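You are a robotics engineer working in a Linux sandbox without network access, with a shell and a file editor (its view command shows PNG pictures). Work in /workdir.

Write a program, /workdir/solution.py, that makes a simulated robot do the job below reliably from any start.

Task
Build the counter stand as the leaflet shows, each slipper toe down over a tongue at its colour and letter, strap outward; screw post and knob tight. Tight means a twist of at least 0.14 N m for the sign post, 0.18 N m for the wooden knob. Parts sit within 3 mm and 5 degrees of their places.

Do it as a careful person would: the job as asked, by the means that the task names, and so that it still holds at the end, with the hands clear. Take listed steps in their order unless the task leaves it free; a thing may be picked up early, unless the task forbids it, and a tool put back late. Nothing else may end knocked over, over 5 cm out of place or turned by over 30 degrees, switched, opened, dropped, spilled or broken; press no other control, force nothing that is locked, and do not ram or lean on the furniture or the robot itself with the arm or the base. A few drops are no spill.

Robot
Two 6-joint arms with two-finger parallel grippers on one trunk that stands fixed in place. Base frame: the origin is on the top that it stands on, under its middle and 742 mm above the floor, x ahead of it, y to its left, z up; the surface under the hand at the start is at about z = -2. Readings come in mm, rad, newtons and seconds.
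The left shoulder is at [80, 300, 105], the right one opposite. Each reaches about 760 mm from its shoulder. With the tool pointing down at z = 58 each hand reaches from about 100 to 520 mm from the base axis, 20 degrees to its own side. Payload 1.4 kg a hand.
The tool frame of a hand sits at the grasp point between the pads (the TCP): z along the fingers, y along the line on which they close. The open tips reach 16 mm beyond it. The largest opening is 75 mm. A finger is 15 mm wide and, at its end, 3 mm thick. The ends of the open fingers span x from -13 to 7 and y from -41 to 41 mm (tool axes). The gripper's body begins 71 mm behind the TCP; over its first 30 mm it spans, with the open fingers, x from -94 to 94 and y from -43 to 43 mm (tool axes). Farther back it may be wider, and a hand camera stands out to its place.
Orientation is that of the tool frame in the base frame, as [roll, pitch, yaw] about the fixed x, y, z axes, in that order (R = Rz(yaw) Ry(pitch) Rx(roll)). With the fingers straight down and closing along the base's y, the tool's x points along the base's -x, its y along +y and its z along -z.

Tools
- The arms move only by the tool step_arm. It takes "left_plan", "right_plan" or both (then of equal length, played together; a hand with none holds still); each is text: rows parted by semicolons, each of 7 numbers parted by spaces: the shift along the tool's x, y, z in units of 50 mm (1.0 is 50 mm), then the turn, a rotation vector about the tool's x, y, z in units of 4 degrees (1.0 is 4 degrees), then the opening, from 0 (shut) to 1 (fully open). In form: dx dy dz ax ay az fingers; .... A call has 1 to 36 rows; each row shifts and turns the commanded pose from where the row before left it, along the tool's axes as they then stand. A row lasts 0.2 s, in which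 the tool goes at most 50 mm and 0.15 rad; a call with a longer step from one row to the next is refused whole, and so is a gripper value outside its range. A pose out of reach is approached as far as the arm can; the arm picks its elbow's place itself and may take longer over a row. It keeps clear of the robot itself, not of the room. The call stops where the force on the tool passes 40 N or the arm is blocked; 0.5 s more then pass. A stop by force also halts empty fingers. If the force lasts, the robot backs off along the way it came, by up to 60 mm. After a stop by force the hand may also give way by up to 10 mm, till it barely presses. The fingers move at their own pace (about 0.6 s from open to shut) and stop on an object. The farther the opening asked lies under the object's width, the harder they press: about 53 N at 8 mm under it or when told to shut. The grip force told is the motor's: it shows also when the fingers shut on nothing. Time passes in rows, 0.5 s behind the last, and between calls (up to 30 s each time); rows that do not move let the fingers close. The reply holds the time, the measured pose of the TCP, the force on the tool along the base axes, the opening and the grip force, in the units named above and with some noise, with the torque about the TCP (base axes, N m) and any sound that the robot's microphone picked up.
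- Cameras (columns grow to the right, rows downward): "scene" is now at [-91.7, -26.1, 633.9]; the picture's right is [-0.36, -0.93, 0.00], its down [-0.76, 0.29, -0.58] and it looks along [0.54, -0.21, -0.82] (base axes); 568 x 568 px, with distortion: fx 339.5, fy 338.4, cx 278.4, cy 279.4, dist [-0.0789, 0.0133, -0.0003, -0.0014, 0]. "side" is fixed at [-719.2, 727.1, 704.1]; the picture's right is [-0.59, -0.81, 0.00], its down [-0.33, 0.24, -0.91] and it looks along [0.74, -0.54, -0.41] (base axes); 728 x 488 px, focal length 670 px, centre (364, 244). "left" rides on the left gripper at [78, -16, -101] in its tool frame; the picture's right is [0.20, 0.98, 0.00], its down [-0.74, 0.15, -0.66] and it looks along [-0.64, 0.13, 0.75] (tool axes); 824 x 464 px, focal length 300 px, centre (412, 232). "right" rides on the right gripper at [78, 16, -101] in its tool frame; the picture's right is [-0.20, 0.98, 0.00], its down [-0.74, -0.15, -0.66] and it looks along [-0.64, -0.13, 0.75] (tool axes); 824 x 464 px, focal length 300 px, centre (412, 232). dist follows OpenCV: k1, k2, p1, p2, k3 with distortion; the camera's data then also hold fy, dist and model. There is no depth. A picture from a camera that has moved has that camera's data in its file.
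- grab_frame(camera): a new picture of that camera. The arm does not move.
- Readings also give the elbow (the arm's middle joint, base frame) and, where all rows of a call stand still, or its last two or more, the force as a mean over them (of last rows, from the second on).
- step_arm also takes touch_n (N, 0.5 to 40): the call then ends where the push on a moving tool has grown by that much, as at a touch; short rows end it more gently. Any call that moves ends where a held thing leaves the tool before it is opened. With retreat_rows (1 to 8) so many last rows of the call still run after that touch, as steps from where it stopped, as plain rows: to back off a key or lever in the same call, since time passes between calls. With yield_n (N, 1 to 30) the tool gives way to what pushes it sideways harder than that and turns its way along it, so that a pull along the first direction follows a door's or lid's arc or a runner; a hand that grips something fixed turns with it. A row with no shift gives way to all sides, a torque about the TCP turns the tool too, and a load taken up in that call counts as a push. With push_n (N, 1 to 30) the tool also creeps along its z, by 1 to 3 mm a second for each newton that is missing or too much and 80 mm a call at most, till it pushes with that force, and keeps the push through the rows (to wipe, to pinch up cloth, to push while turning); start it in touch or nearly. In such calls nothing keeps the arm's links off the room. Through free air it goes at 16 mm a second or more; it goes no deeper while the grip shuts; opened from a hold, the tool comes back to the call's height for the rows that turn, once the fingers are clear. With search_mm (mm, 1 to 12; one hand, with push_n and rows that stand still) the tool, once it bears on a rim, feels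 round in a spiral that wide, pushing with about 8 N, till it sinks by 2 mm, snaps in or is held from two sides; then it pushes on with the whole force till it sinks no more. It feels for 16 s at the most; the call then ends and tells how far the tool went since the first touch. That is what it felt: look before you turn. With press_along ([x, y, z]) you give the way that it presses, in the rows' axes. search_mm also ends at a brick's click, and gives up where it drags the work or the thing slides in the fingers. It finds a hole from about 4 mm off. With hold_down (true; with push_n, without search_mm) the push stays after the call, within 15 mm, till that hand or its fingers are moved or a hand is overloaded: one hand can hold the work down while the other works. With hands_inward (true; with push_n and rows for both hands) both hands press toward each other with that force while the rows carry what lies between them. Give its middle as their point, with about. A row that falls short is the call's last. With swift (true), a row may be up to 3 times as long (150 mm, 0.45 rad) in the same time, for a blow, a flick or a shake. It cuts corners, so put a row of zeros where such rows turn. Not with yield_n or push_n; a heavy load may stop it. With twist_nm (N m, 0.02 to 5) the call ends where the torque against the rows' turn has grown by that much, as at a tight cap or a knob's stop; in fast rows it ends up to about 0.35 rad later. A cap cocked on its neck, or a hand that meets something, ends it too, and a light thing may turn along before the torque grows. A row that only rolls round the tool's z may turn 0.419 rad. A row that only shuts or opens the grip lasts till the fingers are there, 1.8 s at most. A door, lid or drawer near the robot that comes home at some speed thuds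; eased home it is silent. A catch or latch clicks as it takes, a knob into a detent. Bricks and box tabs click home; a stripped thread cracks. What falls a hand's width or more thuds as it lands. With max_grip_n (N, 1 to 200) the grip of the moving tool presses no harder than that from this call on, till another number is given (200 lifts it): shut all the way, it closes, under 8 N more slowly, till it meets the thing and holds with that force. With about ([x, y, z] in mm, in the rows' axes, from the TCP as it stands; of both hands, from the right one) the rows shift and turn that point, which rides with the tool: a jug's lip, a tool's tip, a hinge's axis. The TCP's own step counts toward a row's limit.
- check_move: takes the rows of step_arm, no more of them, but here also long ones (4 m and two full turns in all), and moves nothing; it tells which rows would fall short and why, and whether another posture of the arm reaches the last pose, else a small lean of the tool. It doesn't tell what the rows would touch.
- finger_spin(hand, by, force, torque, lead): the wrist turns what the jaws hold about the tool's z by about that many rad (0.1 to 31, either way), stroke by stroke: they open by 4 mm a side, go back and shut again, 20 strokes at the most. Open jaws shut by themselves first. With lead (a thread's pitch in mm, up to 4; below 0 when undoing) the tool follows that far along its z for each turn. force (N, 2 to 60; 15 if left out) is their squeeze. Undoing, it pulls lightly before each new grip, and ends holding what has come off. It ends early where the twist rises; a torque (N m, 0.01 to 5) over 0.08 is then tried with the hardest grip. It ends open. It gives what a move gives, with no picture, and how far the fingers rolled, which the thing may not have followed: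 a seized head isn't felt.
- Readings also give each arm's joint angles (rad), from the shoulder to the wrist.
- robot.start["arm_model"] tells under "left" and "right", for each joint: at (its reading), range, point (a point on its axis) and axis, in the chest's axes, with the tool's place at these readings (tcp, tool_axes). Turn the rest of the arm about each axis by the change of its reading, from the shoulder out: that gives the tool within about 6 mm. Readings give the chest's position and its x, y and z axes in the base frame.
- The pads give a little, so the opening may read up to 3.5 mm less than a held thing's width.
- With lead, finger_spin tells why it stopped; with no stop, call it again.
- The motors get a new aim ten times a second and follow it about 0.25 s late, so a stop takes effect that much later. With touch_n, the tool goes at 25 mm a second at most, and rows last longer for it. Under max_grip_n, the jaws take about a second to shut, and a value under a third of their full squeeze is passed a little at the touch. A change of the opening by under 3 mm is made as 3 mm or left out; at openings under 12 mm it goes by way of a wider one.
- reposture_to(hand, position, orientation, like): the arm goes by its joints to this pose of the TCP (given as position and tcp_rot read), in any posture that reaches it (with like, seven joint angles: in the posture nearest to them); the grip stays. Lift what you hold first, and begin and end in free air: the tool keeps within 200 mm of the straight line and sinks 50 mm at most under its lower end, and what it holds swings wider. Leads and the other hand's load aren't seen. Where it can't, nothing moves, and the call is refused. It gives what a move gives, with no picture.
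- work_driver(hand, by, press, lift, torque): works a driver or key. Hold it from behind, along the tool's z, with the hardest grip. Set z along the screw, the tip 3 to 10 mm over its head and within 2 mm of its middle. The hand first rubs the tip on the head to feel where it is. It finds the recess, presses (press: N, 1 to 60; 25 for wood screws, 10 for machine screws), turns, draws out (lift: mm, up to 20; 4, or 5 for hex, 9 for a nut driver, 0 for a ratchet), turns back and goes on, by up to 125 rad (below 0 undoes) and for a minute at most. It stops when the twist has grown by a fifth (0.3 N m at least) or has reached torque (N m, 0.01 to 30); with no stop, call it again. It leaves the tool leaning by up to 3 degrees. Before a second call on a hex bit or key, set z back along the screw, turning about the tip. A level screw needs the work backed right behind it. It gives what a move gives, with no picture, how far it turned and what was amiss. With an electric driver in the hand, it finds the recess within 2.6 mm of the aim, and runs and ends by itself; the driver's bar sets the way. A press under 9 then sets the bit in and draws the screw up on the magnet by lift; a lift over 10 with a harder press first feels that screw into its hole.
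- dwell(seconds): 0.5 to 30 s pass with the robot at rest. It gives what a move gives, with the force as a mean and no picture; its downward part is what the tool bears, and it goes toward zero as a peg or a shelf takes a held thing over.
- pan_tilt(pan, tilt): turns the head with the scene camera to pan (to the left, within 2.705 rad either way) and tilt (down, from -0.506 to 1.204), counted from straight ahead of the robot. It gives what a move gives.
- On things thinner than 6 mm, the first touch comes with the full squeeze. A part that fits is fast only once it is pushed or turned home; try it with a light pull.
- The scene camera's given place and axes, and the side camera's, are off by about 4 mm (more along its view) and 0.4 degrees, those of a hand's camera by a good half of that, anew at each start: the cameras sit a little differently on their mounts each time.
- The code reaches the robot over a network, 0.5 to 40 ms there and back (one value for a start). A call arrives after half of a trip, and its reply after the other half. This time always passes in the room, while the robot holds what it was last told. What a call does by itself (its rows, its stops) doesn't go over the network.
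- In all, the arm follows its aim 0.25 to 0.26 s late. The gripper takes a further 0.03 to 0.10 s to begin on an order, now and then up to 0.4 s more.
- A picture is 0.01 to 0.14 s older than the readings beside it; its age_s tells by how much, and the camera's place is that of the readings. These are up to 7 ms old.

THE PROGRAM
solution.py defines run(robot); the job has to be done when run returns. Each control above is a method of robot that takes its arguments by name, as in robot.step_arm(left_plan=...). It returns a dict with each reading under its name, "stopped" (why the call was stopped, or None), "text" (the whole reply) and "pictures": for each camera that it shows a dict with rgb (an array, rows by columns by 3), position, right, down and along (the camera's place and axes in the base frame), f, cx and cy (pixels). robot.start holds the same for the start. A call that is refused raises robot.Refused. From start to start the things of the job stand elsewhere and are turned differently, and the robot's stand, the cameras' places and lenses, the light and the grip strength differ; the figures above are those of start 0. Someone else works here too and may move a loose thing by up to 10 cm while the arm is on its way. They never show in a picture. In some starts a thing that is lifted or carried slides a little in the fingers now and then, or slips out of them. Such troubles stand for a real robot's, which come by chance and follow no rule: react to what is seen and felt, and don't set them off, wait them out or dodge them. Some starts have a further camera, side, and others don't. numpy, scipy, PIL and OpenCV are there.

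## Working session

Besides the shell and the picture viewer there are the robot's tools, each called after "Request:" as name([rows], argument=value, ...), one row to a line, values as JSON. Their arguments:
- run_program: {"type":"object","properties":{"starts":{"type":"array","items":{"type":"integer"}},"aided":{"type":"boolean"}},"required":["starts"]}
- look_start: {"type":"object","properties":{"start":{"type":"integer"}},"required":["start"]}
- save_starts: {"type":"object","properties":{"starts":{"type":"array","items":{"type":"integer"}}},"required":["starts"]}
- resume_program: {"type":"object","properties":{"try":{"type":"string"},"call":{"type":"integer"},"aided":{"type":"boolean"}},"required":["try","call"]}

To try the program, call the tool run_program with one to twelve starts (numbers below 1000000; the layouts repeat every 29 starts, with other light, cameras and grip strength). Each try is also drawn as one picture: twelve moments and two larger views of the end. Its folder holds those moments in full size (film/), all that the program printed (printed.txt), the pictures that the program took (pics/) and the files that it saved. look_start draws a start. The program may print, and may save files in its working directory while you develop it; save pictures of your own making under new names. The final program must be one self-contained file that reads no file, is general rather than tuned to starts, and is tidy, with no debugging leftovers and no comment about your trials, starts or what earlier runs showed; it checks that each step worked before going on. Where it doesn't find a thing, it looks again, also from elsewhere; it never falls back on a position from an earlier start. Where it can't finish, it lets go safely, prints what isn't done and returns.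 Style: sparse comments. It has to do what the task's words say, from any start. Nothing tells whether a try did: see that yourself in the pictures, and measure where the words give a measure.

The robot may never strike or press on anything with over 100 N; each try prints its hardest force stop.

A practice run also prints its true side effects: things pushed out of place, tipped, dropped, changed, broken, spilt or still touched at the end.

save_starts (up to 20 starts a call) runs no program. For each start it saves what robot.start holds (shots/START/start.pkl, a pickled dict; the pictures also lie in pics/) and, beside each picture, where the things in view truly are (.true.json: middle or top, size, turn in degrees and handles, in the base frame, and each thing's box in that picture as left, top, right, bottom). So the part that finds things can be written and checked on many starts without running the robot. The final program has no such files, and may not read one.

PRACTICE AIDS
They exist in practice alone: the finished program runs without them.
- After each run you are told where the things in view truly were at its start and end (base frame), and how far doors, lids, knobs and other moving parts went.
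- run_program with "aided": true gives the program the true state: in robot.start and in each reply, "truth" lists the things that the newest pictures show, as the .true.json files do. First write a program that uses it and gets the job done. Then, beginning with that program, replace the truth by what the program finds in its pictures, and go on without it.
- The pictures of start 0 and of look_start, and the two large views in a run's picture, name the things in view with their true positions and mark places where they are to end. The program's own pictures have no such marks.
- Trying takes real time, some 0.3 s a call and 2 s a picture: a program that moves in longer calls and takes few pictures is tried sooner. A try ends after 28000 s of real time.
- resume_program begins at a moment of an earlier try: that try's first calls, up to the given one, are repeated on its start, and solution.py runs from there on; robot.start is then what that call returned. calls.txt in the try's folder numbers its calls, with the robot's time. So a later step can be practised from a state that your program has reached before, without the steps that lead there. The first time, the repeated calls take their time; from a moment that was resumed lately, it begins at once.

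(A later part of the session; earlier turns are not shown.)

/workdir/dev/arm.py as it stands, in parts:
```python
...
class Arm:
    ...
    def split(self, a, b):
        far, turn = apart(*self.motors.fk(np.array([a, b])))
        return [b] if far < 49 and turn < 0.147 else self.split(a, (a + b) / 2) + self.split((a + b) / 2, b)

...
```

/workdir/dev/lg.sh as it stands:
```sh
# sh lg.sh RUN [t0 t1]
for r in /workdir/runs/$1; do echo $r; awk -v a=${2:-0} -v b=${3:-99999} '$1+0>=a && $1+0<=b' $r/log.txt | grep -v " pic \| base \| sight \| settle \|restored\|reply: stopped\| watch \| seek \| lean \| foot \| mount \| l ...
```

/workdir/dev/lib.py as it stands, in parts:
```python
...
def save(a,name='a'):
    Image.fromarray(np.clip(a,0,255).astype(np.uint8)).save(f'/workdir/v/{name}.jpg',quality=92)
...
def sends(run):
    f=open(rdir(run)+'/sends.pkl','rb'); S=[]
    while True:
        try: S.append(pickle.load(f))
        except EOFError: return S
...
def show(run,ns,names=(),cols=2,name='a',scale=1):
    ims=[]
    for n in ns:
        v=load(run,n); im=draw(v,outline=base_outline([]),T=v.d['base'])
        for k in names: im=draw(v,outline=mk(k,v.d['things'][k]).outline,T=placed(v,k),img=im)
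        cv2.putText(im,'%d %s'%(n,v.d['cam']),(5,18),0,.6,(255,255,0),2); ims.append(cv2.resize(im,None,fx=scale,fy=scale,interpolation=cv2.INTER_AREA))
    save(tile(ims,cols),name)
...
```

```bash
cd /workdir/dev; awk '($1+0>=1150 && $1+0<=1169) || ($1+0>=1330 && $1+0<=1368) || ($1+0>=1535 && $1+0<=1560) || ($1+0>=1688 && $1+0<=1702) || ($1+0>=1890 && $1+0<=1916)' ../runs/045_start140/log.txt | grep -v "settle" | cut -c1-120
```

```text
1152.2 watch 901 118 5.60
1159.4   pic 666 left the post
1159.4   pic 667 right the post
1159.4   base left False 0 0.00 [0.00 0.00 0.00 0.00 0.00 0.00 0.00] 0.72
1159.4   base right True 90 0.97 [-0.14 -0.17 -0.15 0.07 -0.04 0.10 0.07] 0.93
1159.4   sight post left True 56 0.92 22 [-2.2 -0.3 -0.0 -0.2 0.4 -0.1 0.0] 0.50
1159.4   sight post right True 30 0.97 9 [0.01 0.09 -0.18 0.12 -0.30 0.18 -0.28] 1.09
1161.5   pic 669 left the post
1161.5   pic 670 right the post
1161.5   base left False 0 0.00 [0.00 0.00 0.00 0.00 0.00 0.00 0.00] 1.09
1161.5   base right True 91 0.97 [-0.20 -0.03 0.03 0.03 -0.05 0.06 0.08] 1.64
1161.5   sight post left True 54 0.90 9 [1.00 0.15 0.10 0.01 -0.33 0.00 -0.06] 0.23
1161.5   sight post right True 28 0.91 7 [-0.62 -0.24 -0.05 -0.07 0.15 0.01 -0.14] 0.31
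1161.5 feel 1 4
1168.6 seat 0 [-0.8 0.5 -6.6] [3.7 -3.1 3.1]
1168.6   pic 674 left the post
1168.6   pic 675 right the post
1168.6   base left False 0 0.00 [0.00 0.00 0.00 0.00 0.00 0.00 0.00] 0.31
1168.6   base right True 91 0.98 [-0.25 0.01 0.07 -0.03 -0.04 0.00 0.08] 1.73
1168.6   sight post left True 46 0.94 9 [1.3 -0.3 0.1 -0.1 -0.5 -0.0 0.1] 0.43
1168.6   sight post right True 17 0.89 8 [1.2 0.5 0.1 0.2 -0.4 0.0 -0.0] 0.30
1168.6 seated? [1.2 0.6 -6.5]
1330.7 watch 901 184 5.46
1337.7   pic 776 left the post
1337.7   pic 777 right the post
1337.7   base left False 0 0.00 [0.00 0.00 0.00 0.00 0.00 0.00 0.00] 2.39
1337.7   base right True 115 0.95 [-0.60 0.04 0.21 0.02 -0.03 0.01 0.13] 1.99
1337.7   sight post left True 47 0.96 25 [-2.4 0.6 -0.3 0.1 0.5 -0.1 -0.1] 0.26
1337.7   sight post right False 9 0.92 11 [0.54 -0.19 0.04 -0.07 -0.19 -0.01 -0.00] 0.26
1339.7   pic 779 left the post
1339.7   pic 780 right the post
1339.7   base left False 0 0.00 [0.00 0.00 0.00 0.00 0.00 0.00 0.00] 0.26
1339.7   base right True 113 0.95 [-0.36 0.08 -0.25 0.05 -0.06 0.02 0.13] 2.31
1339.7   sight post left True 45 0.98 11 [-0.83 0.16 -0.00 0.03 0.25 -0.01 -0.06] 0.17
1339.7   sight post right False 9 0.85 8 [0.75 -0.30 0.07 -0.07 -0.20 -0.00 0.02] 0.17
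1339.7 feel 1 4
1350.9 seat 0 [-2.1 -0.0 -0.2] [1.5 -2.8 4.3]
1352.7   pic 787 left the post
1352.7   pic 788 right the post
1352.7   base left False 0 0.00 [0.00 0.00 0.00 0.00 0.00 0.00 0.00] 0.17
1352.7   base right True 113 0.95 [-0.29 0.05 -0.17 0.02 -0.04 0.01 0.13] 1.25
1352.7   sight post left True 46 0.97 11 [-0.31 0.02 0.02 -0.01 0.10 -0.00 -0.01] 0.05
1352.7   sight post right False 12 0.81 8 [2.2 -0.9 0.1 -0.2 -0.6 -0.0 0.1] 0.05
1352.7 feel 1 4
1366.0 seat 1 [0.8 1.2 -0.1] [1.5 -1.4 3.1]
1367.8   pic 796 left the post
1367.8   pic 797 right the post
1367.8   base left False 0 0.00 [0.00 0.00 0.00 0.00 0.00 0.00 0.00] 0.05
1367.8   base right True 113 0.95 [-0.21 0.05 -0.14 0.02 -0.05 0.01 0.14] 0.94
1367.8   sight post left True 44 0.98 11 [0.20 -0.21 -0.04 -0.08 -0.08 -0.01 -0.03] 0.03
1367.8   sight post right False 9 0.93 8 [1.3 -0.5 0.3 -0.1 -0.4 -0.0 -0.0] 0.03
1367.8 feel 1 4
1540.3 watch 901 219 5.87
1547.3   pic 898 left the post
1547.3   pic 899 right the post
1547.3   base left False 0 0.00 [0.00 0.00 0.00 0.00 0.00 0.00 0.00] 1.55
1547.3   base right True 76 0.94 [-0.17 -0.30 0.25 0.07 0.01 0.05 0.02] 0.58
1547.3   sight post left True 44 0.98 24 [-2.6 2.9 0.6 1.1 0.8 -0.0 0.0] 0.37
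1547.3   sight post right True 28 0.81 10 [-0.99 0.83 0.05 -0.05 -0.00 -0.07 -0.16] 1.13
1549.4   pic 901 left the post
1549.4   pic 902 right the post
1549.4   base left False 0 0.00 [0.00 0.00 0.00 0.00 0.00 0.00 0.00] 1.13
1549.4   base right True 75 0.94 [-0.22 -0.08 -0.09 0.02 -0.02 0.02 0.03] 0.15
1549.4   sight post left True 43 0.97 11 [1.2 -0.5 -0.1 -0.1 -0.4 0.0 -0.1] 0.59
1549.4   sight post right True 23 0.82 7 [-0.63 0.49 -0.05 0.15 0.21 -0.00 -0.13] 0.39
1549.4 feel 1 4
1556.5 seat 0 [-0.5 -3.3 0.0] [2.3 -1.6 4.5]
1558.2   pic 907 left the post
1558.2   pic 908 right the post
1558.2   base left False 0 0.00 [0.00 0.00 0.00 0.00 0.00 0.00 0.00] 0.39
1558.2   base right True 76 0.95 [-0.16 -0.06 -0.10 0.02 -0.02 0.03 0.04] 0.14
1558.2   sight post left True 43 0.96 11 [0.10 0.58 0.05 0.24 -0.04 -0.00 -0.03] 0.44
1558.2   sight post right True 24 0.81 7 [-1.4 1.1 -0.0 0.2 0.4 -0.0 -0.2] 1.17
1558.2 feel 1 4
1688.0 seat 11 [3.8 -1.4 0.0] [1.1 -2.0 3.5]
1688.0 CHECKPOINT 987 
1688.0 TROUBLE the post does not go onto its pin
1688.0 bring post left 1.54
1689.3 watch 901 171 4.30
1689.3   pic 990 left the post
1689.3   pic 991 right the post
1689.3   base left False 0 0.00 [0.00 0.00 0.00 0.00 0.00 0.00 0.00] 0.49
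1689.3   base right True 76 0.94 [-0.06 -0.00 -0.09 0.01 -0.02 0.02 0.04] 0.15
1689.3   sight post left True 49 0.90 21 [-1.6 1.7 0.0 0.7 0.7 -0.0 -0.0] 0.25
1689.3   sight post right True 27 0.77 9 [-1.3 0.9 0.1 0.5 0.7 0.0 -0.1] 1.07
1691.8   pic 993 left the post
1691.8   pic 994 right the post
1691.8   base left False 0 0.00 [0.00 0.00 0.00 0.00 0.00 0.00 0.00] 1.07
1691.8   base right True 75 0.94 [0.02 0.03 -0.09 0.02 -0.03 0.02 0.05] 0.22
1691.8   sight post left True 49 0.91 9 [-0.47 0.21 -0.04 0.05 0.16 0.00 0.02] 0.08
1691.8   sight post right True 21 0.84 7 [0.01 -0.01 0.04 0.10 0.09 0.01 -0.12] 0.86
1691.8 feel 1 4
1701.0 seat 0 [2.2 -2.4 -0.1] [1.6 -2.4 4.8]
1896.9 watch 901 204 5.98
1904.1   pic 1115 left the post
1904.1   pic 1116 right the post
1904.1   base left False 0 0.00 [0.00 0.00 0.00 0.00 0.00 0.00 0.00] 1.86
1904.1   base right True 93 0.96 [-0.42 0.10 0.23 0.11 -0.00 0.04 0.05] 0.96
1904.1   sight post left True 44 0.98 28 [-3.3 2.2 1.1 1.0 1.1 -0.1 -0.0] 0.91
1904.1   sight post right True 40 0.95 10 [-3.2 2.3 -0.0 0.6 0.9 -0.0 -0.1] 0.88
1906.1   pic 1118 left the post
1906.1   pic 1119 right the post
1906.1   base left False 0 0.00 [0.00 0.00 0.00 0.00 0.00 0.00 0.00] 0.88
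1906.1   base right True 93 0.96 [-0.21 -0.05 -0.11 -0.03 -0.06 -0.00 0.06] 0.63
1906.1   sight post left True 44 0.97 11 [1.1 -0.7 -0.1 -0.2 -0.3 -0.0 -0.1] 0.44
1906.1   sight post right True 35 0.94 7 [-0.50 0.36 -0.04 0.14 0.18 -0.00 0.01] 0.05
1906.1 feel 1 4
1915.2 seat 0 [-0.4 0.3 -6.2] [3.5 -2.6 2.0]
1915.2   pic 1124 left the post
1915.2   pic 1125 right the post
1915.2   base left False 0 0.00 [0.00 0.00 0.00 0.00 0.00 0.00 0.00] 0.05
1915.2   base right True 93 0.96 [-0.09 -0.08 -0.02 -0.01 -0.03 0.02 0.05] 0.28
1915.2   sight post left True 41 0.97 11 [0.66 0.10 0.02 0.10 -0.18 -0.01 -0.15] 0.52
1915.2   sight post right True 30 0.93 7 [0.00 0.04 -0.01 -0.02 -0.02 -0.00 -0.02] 0.03
1915.2 seated? [-0.1 0.7 -6.2]
```

```bash
cd /workdir/dev; python3 -c "
from lib import *
show('045_start140',[776,777,899,1116],['post'],scale=0.9)
"; sh lg.sh 045_start137 1060 1170 | cut -c1-110;  sh lg.sh 045_start143 1900 2610 | cut -c1-120 | head -120
```

```text
/workdir/runs/045_start137
1069.5 SLID post [-14.0 16.0 16.0] 0.49 0.38
1074.6 closed 0.00 25 36.10 [0.5 -0.7 -1.0] [1.7 -0.7 0.1 0.5 0.3 -0.3]
1077.8 PASS post to left 67 [0.0 0.0 174.0] [-0.75 -0.43 -0.50] 25 4.52 5.47
1093.0 SLID post [-12.0 16.0 26.0] 0.47 0.37
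1093.0 CHECKPOINT 603 
1093.0 TROUBLE the post is not in the hand as expected
1097.6 PASS post to left 91 [0.0 0.0 174.0] [-0.22 -0.84 -0.50] 25 4.31 5.48
1114.0 SLID post [-2.0 16.0 67.0] 0.28 0.08
1114.0 CHECKPOINT 613 
1114.0 TROUBLE the post is not in the hand as expected
1117.6 CHECKPOINT 614 
1117.6 TROUBLE no room to put the post down
1117.6 PASS post to left 131 [0.0 0.0 174.0] [0.75 -0.43 -0.50] 25 4.31 5.81
1130.5 SLID post [8.0 2.0 -65.0] 0.54 0.09
1130.5 CHECKPOINT 622 
1130.5 TROUBLE the post is not in the hand as expected
1130.5 PUT DOWN post [218.7 -111.3 5.6] 2 4.75
1151.8 TAKE post right grasp 267 [0.0 0.0 100.0] [-0.00 -0.97 -0.26] 25 cost 8.14 0.00
1161.8 closed 24.20 25 49.80 [-0.7 -1.4 -1.1] [-0.04 -0.53 -0.62 0.00 -0.15 0.07]
1163.8 PASS post to left 3 [0.0 0.0 174.0] [0.00 0.87 -0.50] 25 4.73 6.05
/workdir/runs/045_start143
1901.6 RETAKE right 18.40 11.58
1901.6 MOUNTED teal slipper 1 [-0.81 0.63 0.41 -0.24 -0.13 0.12]
1909.1 closed 14.30 18.40 7.30 [3.8 -2.0 -2.1] [0.99 0.47 0.68 -0.10 0.28 0.23]
1916.8 MOUNTED teal slipper 1 [3.1 0.0 0.6 0.2 -0.6 2.4]
1936.9 RETAKE left 55.50 15.05
1936.9 MOUNTED teal slipper 2 [0.6 0.4 -0.6 -0.2 2.2 0.1]
1946.7 closed 53.90 55.50 9.00 [-22.2 5.8 -12.0] [-24.0 12.4 -9.9 -2.5 -6.6 -2.1]
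1946.7 SLID teal slipper 2 [0.0 8.0 -10.0] 0.08 0.05
1946.7 CHECKPOINT 978 
1946.7 TROUBLE the teal slipper 2 is not in the hand as expected
1998.1 RETAKE left 55.50 14.08
1998.1 MOUNTED teal slipper 2 [0.2 1.9 -0.7 0.1 0.9 0.7]
2007.7 closed 53.90 55.50 8.80 [-20.6 3.6 -12.6] [-23.5 9.3 -9.7 -1.8 -6.5 -1.8]
2007.7 SLID teal slipper 2 [0.0 8.0 -10.0] 0.10 0.07
2007.7 CHECKPOINT 1012 
2007.7 TROUBLE the teal slipper 2 is not in the hand as expected
2043.2 NUDGE 0 right 4.15 [-0.31 0.88 -0.35] [0.7 -10.3 -1.1]
2081.1 RETAKE left 55.50 13.72
2081.1 MOUNTED teal slipper 2 [-0.25 0.40 -0.67 0.39 0.89 -0.17]
2090.9 closed 53.70 55.50 9.30 [-22.1 3.1 -12.5] [-24.2 8.7 -10.3 -1.3 -6.7 -2.0]
2090.9 SLID teal slipper 2 [2.0 4.0 -10.0] 0.10 0.07
2090.9 CHECKPOINT 1053 
2090.9 TROUBLE the teal slipper 2 is not in the hand as expected
2137.6 NUDGE 0 right 3.07 [-0.02 0.79 -0.61] [0.7 -10.1 -1.1]
2172.8 RETAKE left 55.50 14.98
2172.8 MOUNTED teal slipper 2 [0.7 0.9 -1.1 0.1 1.1 0.6]
2182.6 closed 51.90 55.50 3.90 [-22.0 3.8 -12.3] [-24.7 9.7 -9.1 -1.9 -6.9 -1.7]
2182.6 SLID teal slipper 2 [0.0 12.0 -10.0] 0.08 0.05
2182.6 CHECKPOINT 1097 
2182.6 TROUBLE the teal slipper 2 is not in the hand as expected
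2214.3 DESYNC left [-1.4 -17.6 36.6 -5.3 -9.6 -5.1] 5.03 0.01
2232.4 NUDGE 0 right 3.63 [-0.16 0.79 -0.59] [0.6 -7.9 -0.9]
2267.7 RETAKE left 55.50 13.46
2267.7 MOUNTED teal slipper 2 [-0.4 0.6 -0.7 0.1 1.0 -0.3]
2277.6 closed 49.70 55.50 5.30 [-22.7 6.3 -12.4] [-24.2 14.2 -9.9 -2.1 -6.8 -2.5]
2277.6 SLID teal slipper 2 [0.0 2.0 -10.0] 0.03 -0.00
2277.6 CHECKPOINT 1143 
2277.6 TROUBLE the teal slipper 2 is not in the hand as expected
2329.1 NUDGE 0 right 2.67 [0.20 0.69 -0.70] [0.7 -8.1 -1.0]
2347.3 NUDGE 3 right 2.02 [0.30 0.64 -0.71] [1.1 -16.3 -2.7]
2368.2 RETAKE right 18.40 9.35
2368.2 MOUNTED orange slipper 2 [-4.6 2.0 2.1 0.6 6.8 -2.8]
2374.6 closed 14.70 18.40 6.30 [-0.51 0.76 0.45] [-2.3 2.0 1.2 -0.0 -0.2 -0.2]
2383.4 MOUNTED orange slipper 2 [-13.2 2.3 1.1 -1.1 1.4 -11.0]
2415.1 NUDGE 0 right 3.12 [0.21 0.69 -0.69] [0.6 -8.2 -0.9]
2440.8 RETAKE left 18.40 -8.45
2440.8 MOUNTED purple slipper 1 [-1.4 -1.3 -1.7 -0.1 0.2 -1.3]
2447.0 closed 13.60 18.40 9.70 [-0.3 0.7 -1.2] [0.6 1.1 0.8 0.1 0.1 -0.3]
2454.4 MOUNTED purple slipper 1 [-1.5 1.1 0.2 0.6 -0.3 -2.0]
2454.4 NUDGE 3 right 2.03 [0.18 0.74 -0.65] [1.0 -17.0 -2.9]
2476.7 RETAKE right 18.40 14.69
2476.7 MOUNTED orange slipper 2 [-0.67 -0.36 0.71 -0.10 -0.19 0.17]
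2484.4 closed 14.70 18.40 5.50 [-0.1 -0.7 -1.9] [-1.1 0.3 1.3 -0.2 -0.1 -0.1]
2493.0 MOUNTED orange slipper 2 [-0.5 1.2 -1.0 1.3 0.5 -1.1]
2517.1 NUDGE 0 right 2.15 [0.05 0.85 -0.53] [0.6 -7.8 -0.9]
2544.0 RETAKE left 18.40 14.35
2544.0 MOUNTED purple slipper 1 [0.9 1.5 -0.1 0.1 -0.2 0.5]
2550.4 closed 14.30 18.40 7.30 [-0.1 -0.2 -2.0] [1.8 0.6 0.3 0.1 0.2 -0.2]
2558.8 MOUNTED purple slipper 1 [-9.1 1.8 2.2 -1.7 0.7 -5.3]
2558.8 NUDGE 3 right 2.08 [0.07 0.62 -0.78] [0.9 -17.4 -3.1]
2578.7 RETAKE right 54.00 8.07
2578.7 MOUNTED orange slipper 1 [0.1 1.0 -1.8 -0.5 -0.1 1.1]
2586.7 closed 53.90 54.00 8.20 [-0.3 -1.2 -2.6] [-1.0 0.2 2.9 0.0 -0.2 -0.1]
2594.2 MOUNTED orange slipper 1 [2.3 0.8 0.5 -0.6 -0.6 1.9]
2604.8 END
```

View /workdir/v/a.jpg

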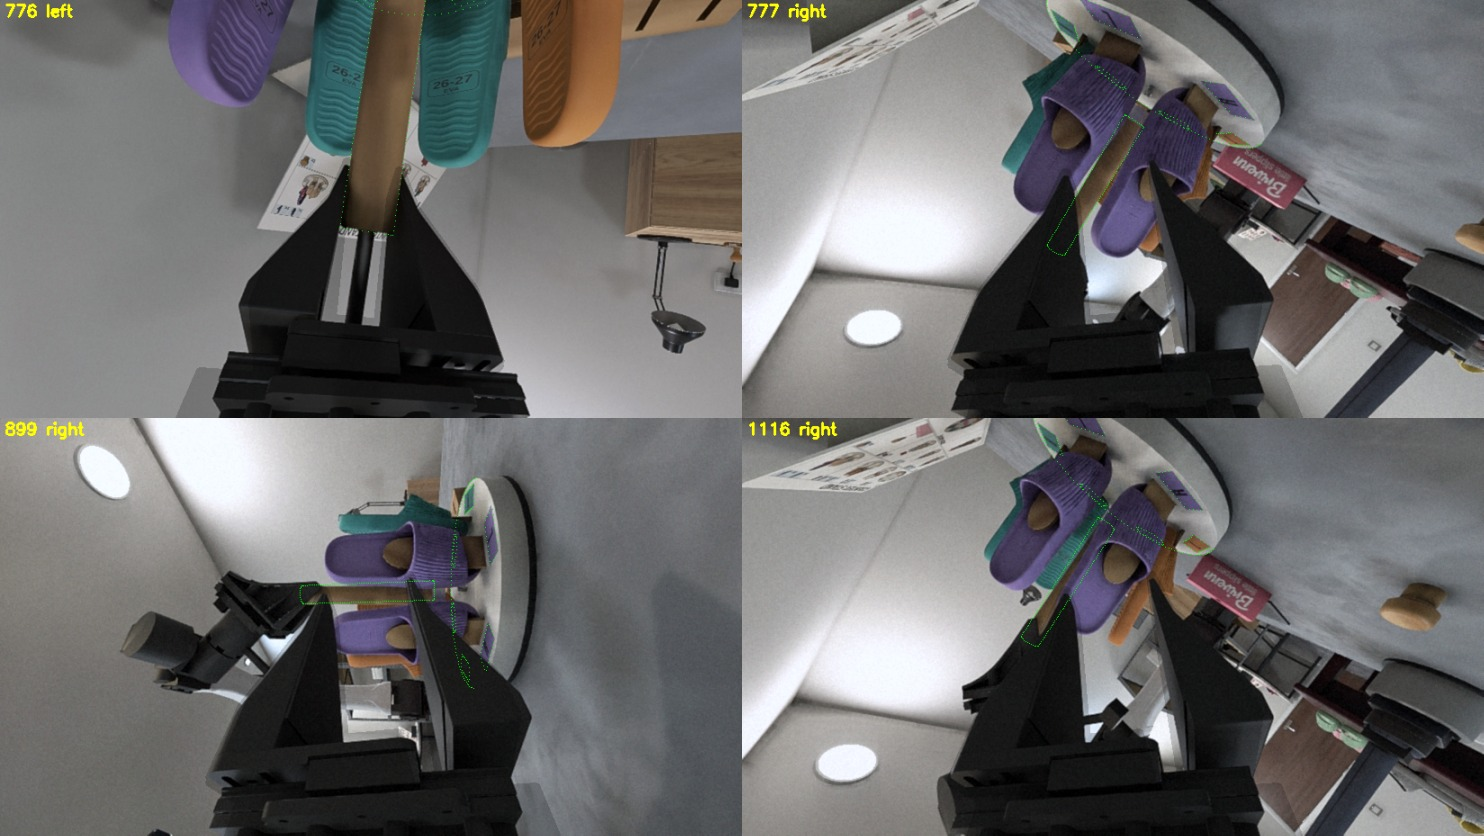

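```bash
cd /workdir/dev; awk '($1+0>=1040 && $1+0<=1094)' ../runs/045_start137/log.txt | grep -v "settle\| base " | cut -c1-120;  awk '($1+0>=1936 && $1+0<=1947)' ../runs/045_start143/log.txt | grep -v "settle" | cut -c1-120; grep "CHECKPOINT.*straight" ../runs/045_start{136,162,143}/log.txt; sh lg.sh 045_start136 1850 2260 | grep -v stroke | cut -c1-120
```

```text
1041.6 lowered 55.50 45.20 mid -0.4 8.1 toe 0.5 2.7 up 12.8 lean -0.6 3.8 yaw -0.2
1045.1   pic 574 left the slipper at teal L
1045.1   pic 575 right the slipper at teal L
1045.1   sight teal slipper 1 left True 59 0.98 43 [1.0 1.7 1.9 -1.7 -0.5 -0.3 0.0] 1.67
1045.1   sight teal slipper 1 right True 116 0.84 8 [-0.43 -0.01 -0.33 0.16 0.50 0.36 -0.17] 1.14
1045.1 MOUNTED teal slipper 1 [0.6 1.4 1.6 -1.3 -0.3 0.0]
1045.1 REST 3 mid -1.4 9.6 toe -0.5 1.8 up -1.0 lean -0.8 5.5 yaw 0.3  true 
1045.1 CHECKPOINT 575 the post cpu 67
1046.6   pic 577 scene the post
1046.6   seek rack
1046.6   seek sign 0.81/0.98 0.81/0.98 0.04/0.14 0.04/0.14
1046.6   seek post 0.59/0.91
1046.6   seek knob 0.68/0.91
1046.6 TAKE post right grasp 315 [0.0 0.0 100.0] [0.84 0.48 -0.26] 25 cost 7.37 0.00
1053.9   pic 581 scene the post
1053.9   seek rack
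1053.9   seek sign 0.79/0.96 0.79/0.96 0.03/0.14 0.03/0.14
1053.9   seek post 0.27/0.86
1053.9   seek knob 0.72/0.94
1053.9   pic 582 right the post
1053.9   sight post right True 147 1.00 27 [1.4 1.2 1.1 -0.0 -0.0 0.6 -0.2] 0.49
1057.7 closed 24.20 25 49.80 [1.0 0.6 -1.0] [0.81 0.77 -0.38 0.10 0.11 0.14]
1059.7 bring post right inf
1059.7 PASS post to left 67 [0.0 0.0 174.0] [-0.75 -0.43 -0.50] 25 5.23 6.88
1069.5   pic 590 right the post
1069.5   pic 591 left the post
1069.5   sight post right True 56 0.89 24 [5.5 4.5 0.1 2.2 -2.7 -0.1 -0.1] 1.80
1069.5   sight post left False 66 0.34 13 [-0.36 0.73 0.01 0.17 -0.83 0.12 -0.04] 1.80
1069.5 SLID post [-14.0 16.0 16.0] 0.49 0.38
1069.5   sight post left False 102 0.40 41 [0.4 -5.8 0.4 1.0 -8.5 -0.3 -0.3] 1.80
1069.5   sight post right True 75 0.59 39 [5.8 3.3 1.6 6.6 -11.0 0.3 0.2] 11.99
1074.6 closed 0.00 25 36.10 [0.5 -0.7 -1.0] [1.7 -0.7 0.1 0.5 0.3 -0.3]
1077.8 bring post right inf
1077.8 PASS post to left 67 [0.0 0.0 174.0] [-0.75 -0.43 -0.50] 25 4.52 5.47
1093.0   pic 602 right the post
1093.0   pic 603 left the post
1093.0   sight post right True 62 0.77 20 [3.8 1.8 -0.1 2.2 -4.2 0.3 0.3] 5.96
1093.0   sight post left False 80 0.45 15 [-1.3 2.0 -0.1 0.4 -1.8 0.4 -0.2] 5.96
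1093.0 SLID post [-12.0 16.0 26.0] 0.47 0.37
1093.0   sight post left False 104 0.44 53 [13.8 8.0 1.9 10.5 -21.8 0.1 -0.4] 5.96
1093.0   sight post right False 96 0.31 45 [5.2 3.5 2.1 2.3 -3.0 -0.2 -0.0] 5.96
1093.0 CHECKPOINT 603 
1093.0 TROUBLE the post is not in the hand as expected
1936.9 RETAKE left 55.50 15.05
1936.9   pic 972 left setting the slippers straight
1936.9   pic 973 right setting the slippers straight
1936.9   base left True 40 0.99 [0.9 1.4 0.8 -0.1 0.0 0.1 0.0] 9.76
1936.9   base right False 0 0.00 [0.00 0.00 0.00 0.00 0.00 0.00 0.00] 9.76
1936.9   sight teal slipper 2 left True 132 0.96 44 [0.4 0.4 -0.5 -0.2 2.3 0.1 -0.1] 0.95
1936.9   sight teal slipper 2 right False 0 0.00 6 [0.00 0.00 0.00 0.00 0.00 0.00 0.00] 0.95
1936.9 MOUNTED teal slipper 2 [0.6 0.4 -0.6 -0.2 2.2 0.1]
1946.7 closed 53.90 55.50 9.00 [-22.2 5.8 -12.0] [-24.0 12.4 -9.9 -2.5 -6.6 -2.1]
1946.7   pic 977 left setting the slippers straight
1946.7   pic 978 right setting the slippers straight
1946.7   base left False 4 0.16 [0.9 1.6 0.2 -0.0 0.0 0.0 -0.0] 0.95
1946.7   base right False 0 0.00 [0.00 0.00 0.00 0.00 0.00 0.00 0.00] 0.95
1946.7   sight teal slipper 2 left False 113 0.05 26 [2.7 -0.5 -3.1 -2.4 -0.2 -2.0 -0.0] 0.95
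1946.7   sight teal slipper 2 right False 0 0.00 6 [0.00 0.00 0.00 0.00 0.00 0.00 0.00] 0.95
1946.7 SLID teal slipper 2 [0.0 8.0 -10.0] 0.08 0.05
1946.7   sight teal slipper 2 right False 0 0.00 6 [0.00 0.00 0.00 0.00 0.00 0.00 0.00] 0.95
1946.7   sight teal slipper 2 left False 95 0.06 56 [0.4 1.2 -1.4 -1.6 -0.4 -0.3 -0.0] 0.95
1946.7 CHECKPOINT 978 
1946.7 TROUBLE the teal slipper 2 is not in the hand as expected
../runs/045_start136/log.txt:1914.5 CHECKPOINT 954 setting the slippers straight cpu 114
../runs/045_start162/log.txt:2097.0 CHECKPOINT 1054 setting the slippers straight cpu 190
../runs/045_start143/log.txt:1849.2 CHECKPOINT 927 setting the slippers straight cpu 80
/workdir/runs/045_start136
1886.9 left stopped in row 17 the torque grew by the amount asked
1891.8 DESYNC left [6.5 -29.4 48.5 -42.7 -12.8 22.8] 4.49 0.00
1899.1 left stopped in row 11 the torque grew by the amount asked
1904.7 left stopped in row 4 the torque grew by the amount asked
1909.4 left stopped in row 3 the torque grew by the amount asked
1914.5 MOUNTED knob [0.47 0.28 0.61 -0.00 0.01 0.01]
1914.5 MOUNTED sign [-1.0 -0.1 -0.4 0.1 0.2 -1.4]
1914.5 CHECKPOINT 954 setting the slippers straight cpu 114
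1925.6 DESYNC right [19.6 -17.2 12.6 -0.5 -4.1 2.8] 4.24 0.01
1969.8 RETAKE right 57.00 14.40
1969.8 MOUNTED teal slipper 1 [-1.5 2.1 -2.1 0.7 0.5 -0.3]
1977.9 closed 59.20 57.00 9.20 [-1.8 1.4 -1.1] [-0.02 -0.14 -0.40 -0.17 -0.14 0.39]
1986.3 MOUNTED teal slipper 1 [1.9 0.8 1.9 -1.3 0.1 1.8]
1986.3 NUDGE 4 right 2.18 [0.56 0.14 -0.82] [5.8 -6.5 -1.5]
1992.4 right stopped in row 4 the held thing left the tool
1992.4 CHECKPOINT 996 
1992.4 TROUBLE the right arm was stopped on its way
2007.6 DESYNC left [16.9 4.2 -47.9 37.1 13.9 18.1] 8.99 0.02
2025.9 NUDGE 3 left 2.54 [0.81 -0.36 -0.46] [3.4 8.4 -1.0]
2045.8 NUDGE 4 right 2.18 [0.61 0.15 -0.78] [5.8 -6.4 -1.4]
2073.9 RETAKE right 18.40 14.10
2073.9 MOUNTED orange slipper 1 [-0.0 0.0 0.2 0.3 1.4 0.3]
2080.2 closed 14.60 18.40 4.40 [1.3 0.1 -0.9] [1.7 -0.1 1.0 -0.0 0.1 0.3]
2088.9 MOUNTED orange slipper 1 [1.6 0.7 -0.3 0.4 0.5 1.5]
2134.3 NUDGE 3 left 2.72 [0.07 -0.61 -0.79] [3.4 8.1 -1.0]
2157.3 DESYNC right [7.4 -20.7 37.7 -27.1 7.0 5.3] 4.33 0.01
2165.5 RETAKE left 18.40 -7.96
2165.5 MOUNTED orange slipper 2 [3.2 2.2 0.2 1.5 -0.3 1.0]
2173.1 closed 13.30 18.40 8.40 [3.6 1.3 -3.0] [1.2 0.1 0.3 0.2 0.2 0.2]
2180.2 MOUNTED orange slipper 2 [0.5 0.7 2.0 -0.8 0.6 1.0]
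2216.8 NUDGE 3 left 3.45 [0.00 -0.48 -0.88] [4.0 11.7 -1.5]
2250.3 END
```

```bash
cd /workdir/dev; python3 -c "
from lib import *
show('045_start137',[590,591],['post'],scale=0.9,name='b')
show('045_start143',[972,977],['teal slipper 2'],scale=0.9,name='c')
save(np.vstack([np.array(Image.open('/workdir/v/%s.jpg'%n)) for n in 'bc']))
for s in sends('045_start143'):
    if 970<=s['n']<=976: print(s['n'],s['arm'],len(s['aims']),s['reading'],(s['reading']-s['aim'])*1000,s['F'],s['stop'],[l for l in s['text'].split('\n') if 'reach' in l or 'short' in l])
"; grep "lean?" ../runs/045_start136/log.txt | cut -c1-110
```

```text
971 left 31 [-1.04 -0.46  1.98  1.51  0.62 -0.91] [  2.81  -2.48 -10.17  -1.72  -9.25  -3.61] [0.7 0.4 1.8] None []
974 left 7 [-1.06 -0.55  2.15  1.32  0.7  -0.86] [-27.47 -16.98 -54.38  13.69  94.9    6.04] [-13.2  -5.5  16.4] None []
975 left 16 [-1.07 -0.54  2.15  1.32  0.71 -0.87] [-39.64 -24.19 -59.53  18.77 109.71  -9.82] [-17.2  -6.8  16.6] None []
976 left 0 [-1.05 -0.55  2.15  1.33  0.73 -0.87] [-25.38 -30.01 -56.56  28.65 127.82 -16.23] [-14.   -4.5  15.8] None []
1920.9 lean? 0 116.07 0.70 mid -2.5 8.5 toe 1.7 0.5 up 0.7 lean -3.0 5.6 yaw 0.2  true 
1926.3 lean? 0 112.25 0.84 mid -1.5 9.3 toe 1.4 -1.3 up 0.4 lean -2.3 7.5 yaw 0.8  true 
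1931.1 lean? 1 117.01 0.82 mid 1.5 10.6 toe 0.6 -0.4 up 0.9 lean 0.7 7.8 yaw -0.4  true 
1935.9 lean? 2 141.39 0.87 mid -3.5 9.9 toe 1.8 -1.2 up 0.2 lean -3.4 7.9 yaw -1.5  true 
1940.5 lean? 3 159.46 0.96 mid 12.9 10.9 toe -2.7 -0.3 up 1.2 lean 11.8 7.8 yaw -2.4  true 
1951.4 lean? 4 147.62 0.96 mid -9.1 8.8 toe 6.5 -0.1 up -0.0 lean -11.3 6.3 yaw 0.5  true 
1955.3 lean? 5 127.04 0.82 mid 12.0 9.0 toe -4.5 0.1 up -1.4 lean 12.5 6.0 yaw -3.2  true 
2000.9 lean? 0 140.07 0.83 mid -2.5 9.5 toe 0.6 -1.2 up -1.3 lean -2.3 7.6 yaw 0.3  true 
2008.3 lean? 1 140.21 0.85 mid 1.6 10.5 toe 0.2 0.0 up 1.1 lean 1.0 7.4 yaw -0.0  true 
2012.4 lean? 2 98.40 0.63 mid -4.1 10.4 toe 1.5 -1.4 up 0.6 lean -3.4 8.5 yaw -2.5  true 
2017.5 lean? 2 142.05 0.89 mid -1.8 8.9 toe 1.8 -1.7 up -1.7 lean -2.3 7.5 yaw -1.0  true 
2020.1 lean? 3 117.19 0.84 mid -10.2 -9.7 toe 2.0 1.4 up 0.7 lean -8.1 -7.4 yaw -4.1  true 
2023.5 lean? 4 143.65 0.95 mid -9.1 9.0 toe 6.0 -0.1 up -0.3 lean -10.8 6.4 yaw 0.5  true 
2025.9 lean? 5 118.09 0.81 mid 12.6 8.5 toe -4.9 -1.0 up -0.1 lean 13.2 6.5 yaw -2.8  true 
2094.3 lean? 0 127.79 0.82 mid -3.0 9.6 toe -0.2 -0.6 up -1.1 lean -1.8 7.3 yaw -0.8  true 
2100.4 lean? 2 109.58 0.66 mid -3.7 10.4 toe 2.1 -0.7 up 0.7 lean -4.3 7.9 yaw 0.7  true 
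2114.3 lean? 2 144.62 0.90 mid -3.4 9.3 toe 1.5 -1.6 up -0.4 lean -3.5 7.7 yaw 0.4  true 
2127.9 lean? 3 147.58 0.95 mid -10.2 -8.9 toe 2.2 0.8 up 0.9 lean -8.1 -6.4 yaw -5.0  true 
2132.0 lean? 4 103.79 0.86 mid -9.0 8.8 toe 6.1 -1.2 up 0.9 lean -10.5 7.2 yaw -1.0  true 
2134.3 lean? 5 84.93 0.81 mid -1.6 7.9 toe -3.0 3.5 up -1.5 lean 0.8 3.1 yaw 0.6  true 
2200.4 lean? 2 150.03 0.97 mid -3.6 9.9 toe 1.7 -0.7 up -0.2 lean -3.8 7.5 yaw 0.2  true 
2206.6 lean? 3 111.73 0.87 mid -11.8 -8.6 toe 2.3 0.9 up 0.1 lean -9.7 -6.5 yaw -1.0  true 
2212.3 lean? 4 148.30 0.98 mid -0.5 9.1 toe 1.9 1.6 up -0.3 lean -2.0 5.2 yaw 1.3  true 
2216.8 lean? 5 139.28 0.91 mid -0.3 9.1 toe -2.7 1.8 up -0.5 lean 1.5 5.2 yaw 0.9  true 
```

View /workdir/v/a.jpg

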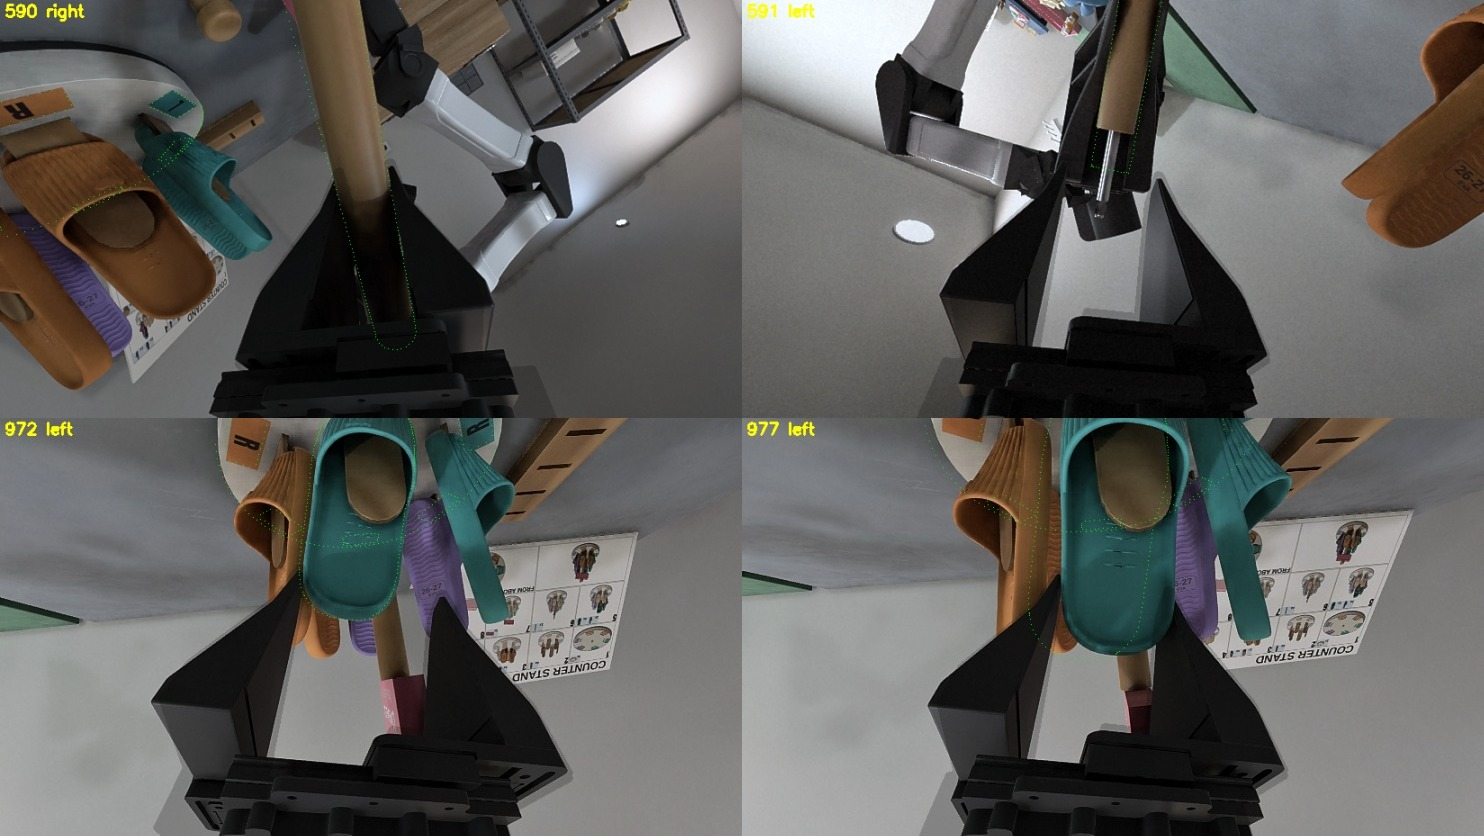

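```bash
cd /workdir/dev; cat plan.py | sed -n 1,175p; sh lg.sh 045_start162 2097 2400 | cut -c1-110
```

```text
# Collision model and path search. The arm is a set of balls; things are boxes and upright drums.

def balls(a, b, r, n, r2=None):
    return np.column_stack([np.linspace(a, b, n), np.linspace(r, r if r2 is None else r2, n)])


def box(T, half):
    return T, np.array(half, float), False


def drum(T, radius, z0, z1):
    return T @ pose(p=[0, 0, (z0 + z1) / 2]), np.array([radius, radius, (z1 - z0) / 2]), True


def solid_distance(solid, P):
    T, half, round_ = solid
    d = np.abs((P - T[:3, 3]) @ T[:3, :3])
    if round_:
        d = np.stack([np.hypot(d[..., 0], d[..., 1]) - half[0], d[..., 2] - half[2]], -1)
    else:
        d = d - half
    out = np.maximum(d, 0)
    return np.sqrt((out * out).sum(-1)) + np.minimum(d.max(-1), 0)


def ball_gaps(P, r, Q, s):
    return np.sqrt(np.maximum((P * P).sum(-1)[..., None] - 2 * P @ Q.T + (Q * Q).sum(-1), 0)) - r[:, None] - s


def ray_entry(solid, eye, D, grow):
    """Share of each ray eye + t D at which it enters the solid, or infinity."""
    T, half, round_ = solid
    o, d, half = (eye - T[:3, 3]) @ T[:3, :3], D @ T[:3, :3] + 1e-9, half + grow
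    ends = np.sort([(-half - o) / d, (half - o) / d], 0)
    first, last = ends[0].max(1), ends[1].min(1)
    if round_:
        a, b = (d[:, :2] ** 2).sum(1), d[:, :2] @ o[:2]
        root = np.sqrt(np.maximum(b * b - a * (o[:2] @ o[:2] - half[0] ** 2), 0))
        first, last = np.maximum(first, (-b - root) / a), np.minimum(last, (root - b) / a)
    return np.where((first < last) & (last > 0), first, np.inf)


ARM_BALLS = {
    1: balls([0, 0, -220], [0, 0, 0], 45, 6, 55),
    2: np.vstack([balls([-200, 0, 0], [-170, 0, 0], 50, 2), balls([-130, 0, 0], [0, 0, 0], 38, 5, 42)]),
    3: np.array([[-35, 0, 35, 34], [0, 0, 65, 42], [0, 0, 0, 38]], float),
}


PALM_BALLS = np.vstack([balls([-44, 0, -140], [-44, 0, -108], 36, 2), balls([-24, -30, -84], [-24, 30, -84], 20, 3),
                        balls([-64, -30, -84], [-64, 30, -84], 20, 3), balls([0, 0, -112], [55, 0, -104], 12, 4, 20),
                        [[82, -12, -105, 24], [82, 12, -105, 24]]])
FINGER_BALLS = np.vstack([balls([4, 1.5, 12], [2, 3, -10], 4.5, 4, 6), balls([-7, 1.5, 10], [-21, 3, -11], 4.5, 4, 6),
                          balls([-1, 5, -22], [-5, 10, -58], 9, 3, 15), balls([-25, 5, -22], [-58, 10, -66], 9, 4, 17),
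                          [[-25, 10, -52, 14]]])


def hand_balls(gap, trim=0.0):
    finger = FINGER_BALLS + [0, gap / 2, 0, -trim]
    return np.vstack([PALM_BALLS, finger, finger * [1, -1, 1, 1]])


def arm_balls(chain, q, hand):
    Rs, ps = chain.frames(q)
    parts = [(Rs[j], ps[j], b) for j, b in ARM_BALLS.items()] + [(Rs[5] @ TOOL0, ps[5], hand)]
    P = np.concatenate([b[:, :3] @ np.swapaxes(R, -1, -2) + p[..., None, :] for R, p, b in parts], -2)
    return P, np.concatenate([b[:, 3] for _, _, b in parts])


def wary(r):
    """The radii of an arm's balls toward the other arm, from whose wrist the robot keeps well away."""
    return r + 20 * (np.arange(len(r)) == 14)


class Space:
    """What one arm, with what it holds, has to keep clear of."""
    rng = np.random.default_rng(0)

    def __init__(self, chain, hand, solids, other, floor, barred):
        self.chain, self.hand, self.solids, self.other, self.floor, self.barred = chain, hand, solids, other, floor, barred
        self.column = drum(pose(p=chain.foot), 70, -20, 150)
        self.middles = np.array([s[0][:3, 3] for s in solids])
        self.sizes = np.array([[np.linalg.norm(s[1])] for s in solids])

    def gaps(self, q, cap=60.0):
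        """For each posture, each ball's distance to the nearest thing, followed by its height over the table."""
        P, r = arm_balls(self.chain, np.atleast_2d(q), self.hand)
        d = np.full(P.shape[:2], float(cap))
        flat, radii, best = P.reshape(-1, 3), np.tile(r, len(P)), d.reshape(-1)
        lo, hi = (flat - radii[:, None]).min(0) - cap, (flat + radii[:, None]).max(0) + cap
        for k in np.flatnonzero(((self.middles + self.sizes > lo) & (self.middles - self.sizes < hi)).all(1)):
            off = flat - self.middles[k]
            near = np.flatnonzero(np.einsum("ij,ij->i", off, off) < (self.sizes[k] + radii + cap) ** 2)
            if len(near):
                best[near] = np.minimum(best[near], solid_distance(self.solids[k], flat[near]) - radii[near])
        n = len(self.hand)
        own = (np.linalg.norm(P[:, -n:, None] - P[:, None, :5], axis=-1) - r[:5]).min(2)
        d[:, -n:] = np.minimum(d[:, -n:], np.minimum(own, solid_distance(self.column, P[:, -n:])) - r[-n:])
        if self.other is not None:
            d = np.minimum(d, ball_gaps(P, wary(r), *self.other).min(2) - 6)
        for posture in self.barred:
            d[:, 0] = np.minimum(d[:, 0], travel(q, posture) ** 2 / 150)
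        return np.hstack([d, P[..., 2] - self.floor - r])

    def clearance(self, q, cap=60.0):
        return self.gaps(q, cap).min(1)

    def free(self, a, b, margin, ends):
        q = np.linspace(a, b, int(travel(a, b) / 9) + 2)
        need = np.repeat([margin, 2.5 * margin], len(ends[0][1]) // 2)
        for end, has in ends:
            need = np.minimum(need, has - 1 + 0.12 * travel(q, end)[:, None])
        return all((self.gaps(q[k::4], margin + 1) >= need[k::4]).all() for k in range(min(4, len(q))))

    def path(self, a, b, margin, rounds=500):
        ends = [(q, self.gaps(q)[0]) for q in (a, b)]
        if self.free(a, b, margin, ends):
            return [a, b]
        trees = [([a], [-1]), ([b], [-1])]
        lo = np.maximum(np.minimum(a, b) - [0.7, 0.9, 0.9, 1.0, 0.7, 0.7], self.chain.lo + 0.03)
        hi = np.minimum(np.maximum(a, b) + [0.7, 0.3, 0.7, 0.7, 0.7, 0.7], self.chain.hi - 0.03)

        def grow(tree, goal, steps):
            nodes, parents = tree
            k = int(np.argmin(travel(np.array(nodes), goal)))
            for _ in range(steps):
                far = travel(nodes[k], goal)
                q = nodes[k] + (goal - nodes[k]) * min(1, 90 / max(far, 1e-6))
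                if self.chain.ik(self.chain.fk(q))[1] < 0 or not self.free(nodes[k], q, margin, ends):
                    break
                nodes.append(q)
                parents.append(k)
                k = len(nodes) - 1
                if far <= 90:
                    return k, True
            return k, False

        def branch(tree, k):
            return [] if k < 0 else branch(tree, tree[1][k]) + [tree[0][k]]

        for i in range(rounds):
            one, two = trees[i % 2], trees[1 - i % 2]
            k, _ = grow(one, self.rng.uniform(lo, hi), 3)
            m, met = grow(two, one[0][k], 40)
            if met:
                way = branch(one, k) + branch(two, m)[::-1]
                return self.shorten(way[::-1] if i % 2 else way, margin, ends)
        return None

    def shorten(self, way, margin, ends):
        out, i = [way[0]], 0
        while i < len(way) - 1:
            i = next((j for j in range(len(way) - 1, i + 1, -1) if self.free(way[i], way[j], margin, ends)), i + 1)
            out.append(way[i])
        return out


def travel(a, b):
    return np.linalg.norm((a - b) * [480, 450, 380, 240, 180, 110], axis=-1)
/workdir/runs/045_start162
2097.0 MOUNTED knob [-0.23 0.62 0.50 -0.01 -0.01 -0.02]
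2097.0 MOUNTED sign [-0.8 0.4 -0.2 0.0 0.0 -1.7]
2097.0 CHECKPOINT 1054 setting the slippers straight cpu 190
2109.9 DESYNC right [-6.1 -36.3 39.7 -7.9 9.8 -11.1] 4.74 0.00
2146.8 RETAKE right 54.00 14.67
2146.8 MOUNTED purple slipper 2 [-0.1 1.4 -0.7 0.2 -1.1 0.2]
2154.8 closed 53.60 54.00 10.20 [1.1 0.8 -1.8] [-0.4 -2.2 0.7 0.3 0.1 0.0]
2164.1 MOUNTED purple slipper 2 [-1.4 1.1 1.5 -2.0 -0.6 -0.7]
2164.1 NUDGE 1 left 3.08 [0.19 -0.37 -0.91] [8.0 12.9 -3.1]
2184.4 NUDGE 2 left 4.23 [0.20 -0.77 -0.60] [-9.7 15.4 -2.3]
2200.5 NUDGE 3 left 2.07 [0.45 -0.33 -0.83] [9.8 0.1 -1.4]
2221.2 RETAKE left 54.00 14.09
2221.2 MOUNTED orange slipper 1 [0.7 0.3 -0.5 -0.7 -2.9 0.2]
2229.1 closed 52.90 54.00 5.60 [-0.3 -1.2 -1.6] [-0.4 1.1 -0.1 -0.5 0.2 -0.1]
2238.5 MOUNTED orange slipper 1 [0.3 0.9 1.8 -1.6 -0.8 1.0]
2276.5 NUDGE 1 left 3.01 [0.14 -0.67 -0.73] [3.8 6.3 -1.2]
2298.3 NUDGE 3 left 2.25 [0.50 -0.44 -0.75] [7.7 -0.0 -1.0]
2341.9 NUDGE 1 left 2.84 [0.11 -0.83 -0.54] [3.7 5.7 -1.0]
2362.4 NUDGE 3 left 2.22 [0.60 -0.42 -0.68] [8.7 0.4 -1.2]
2388.1 END
```

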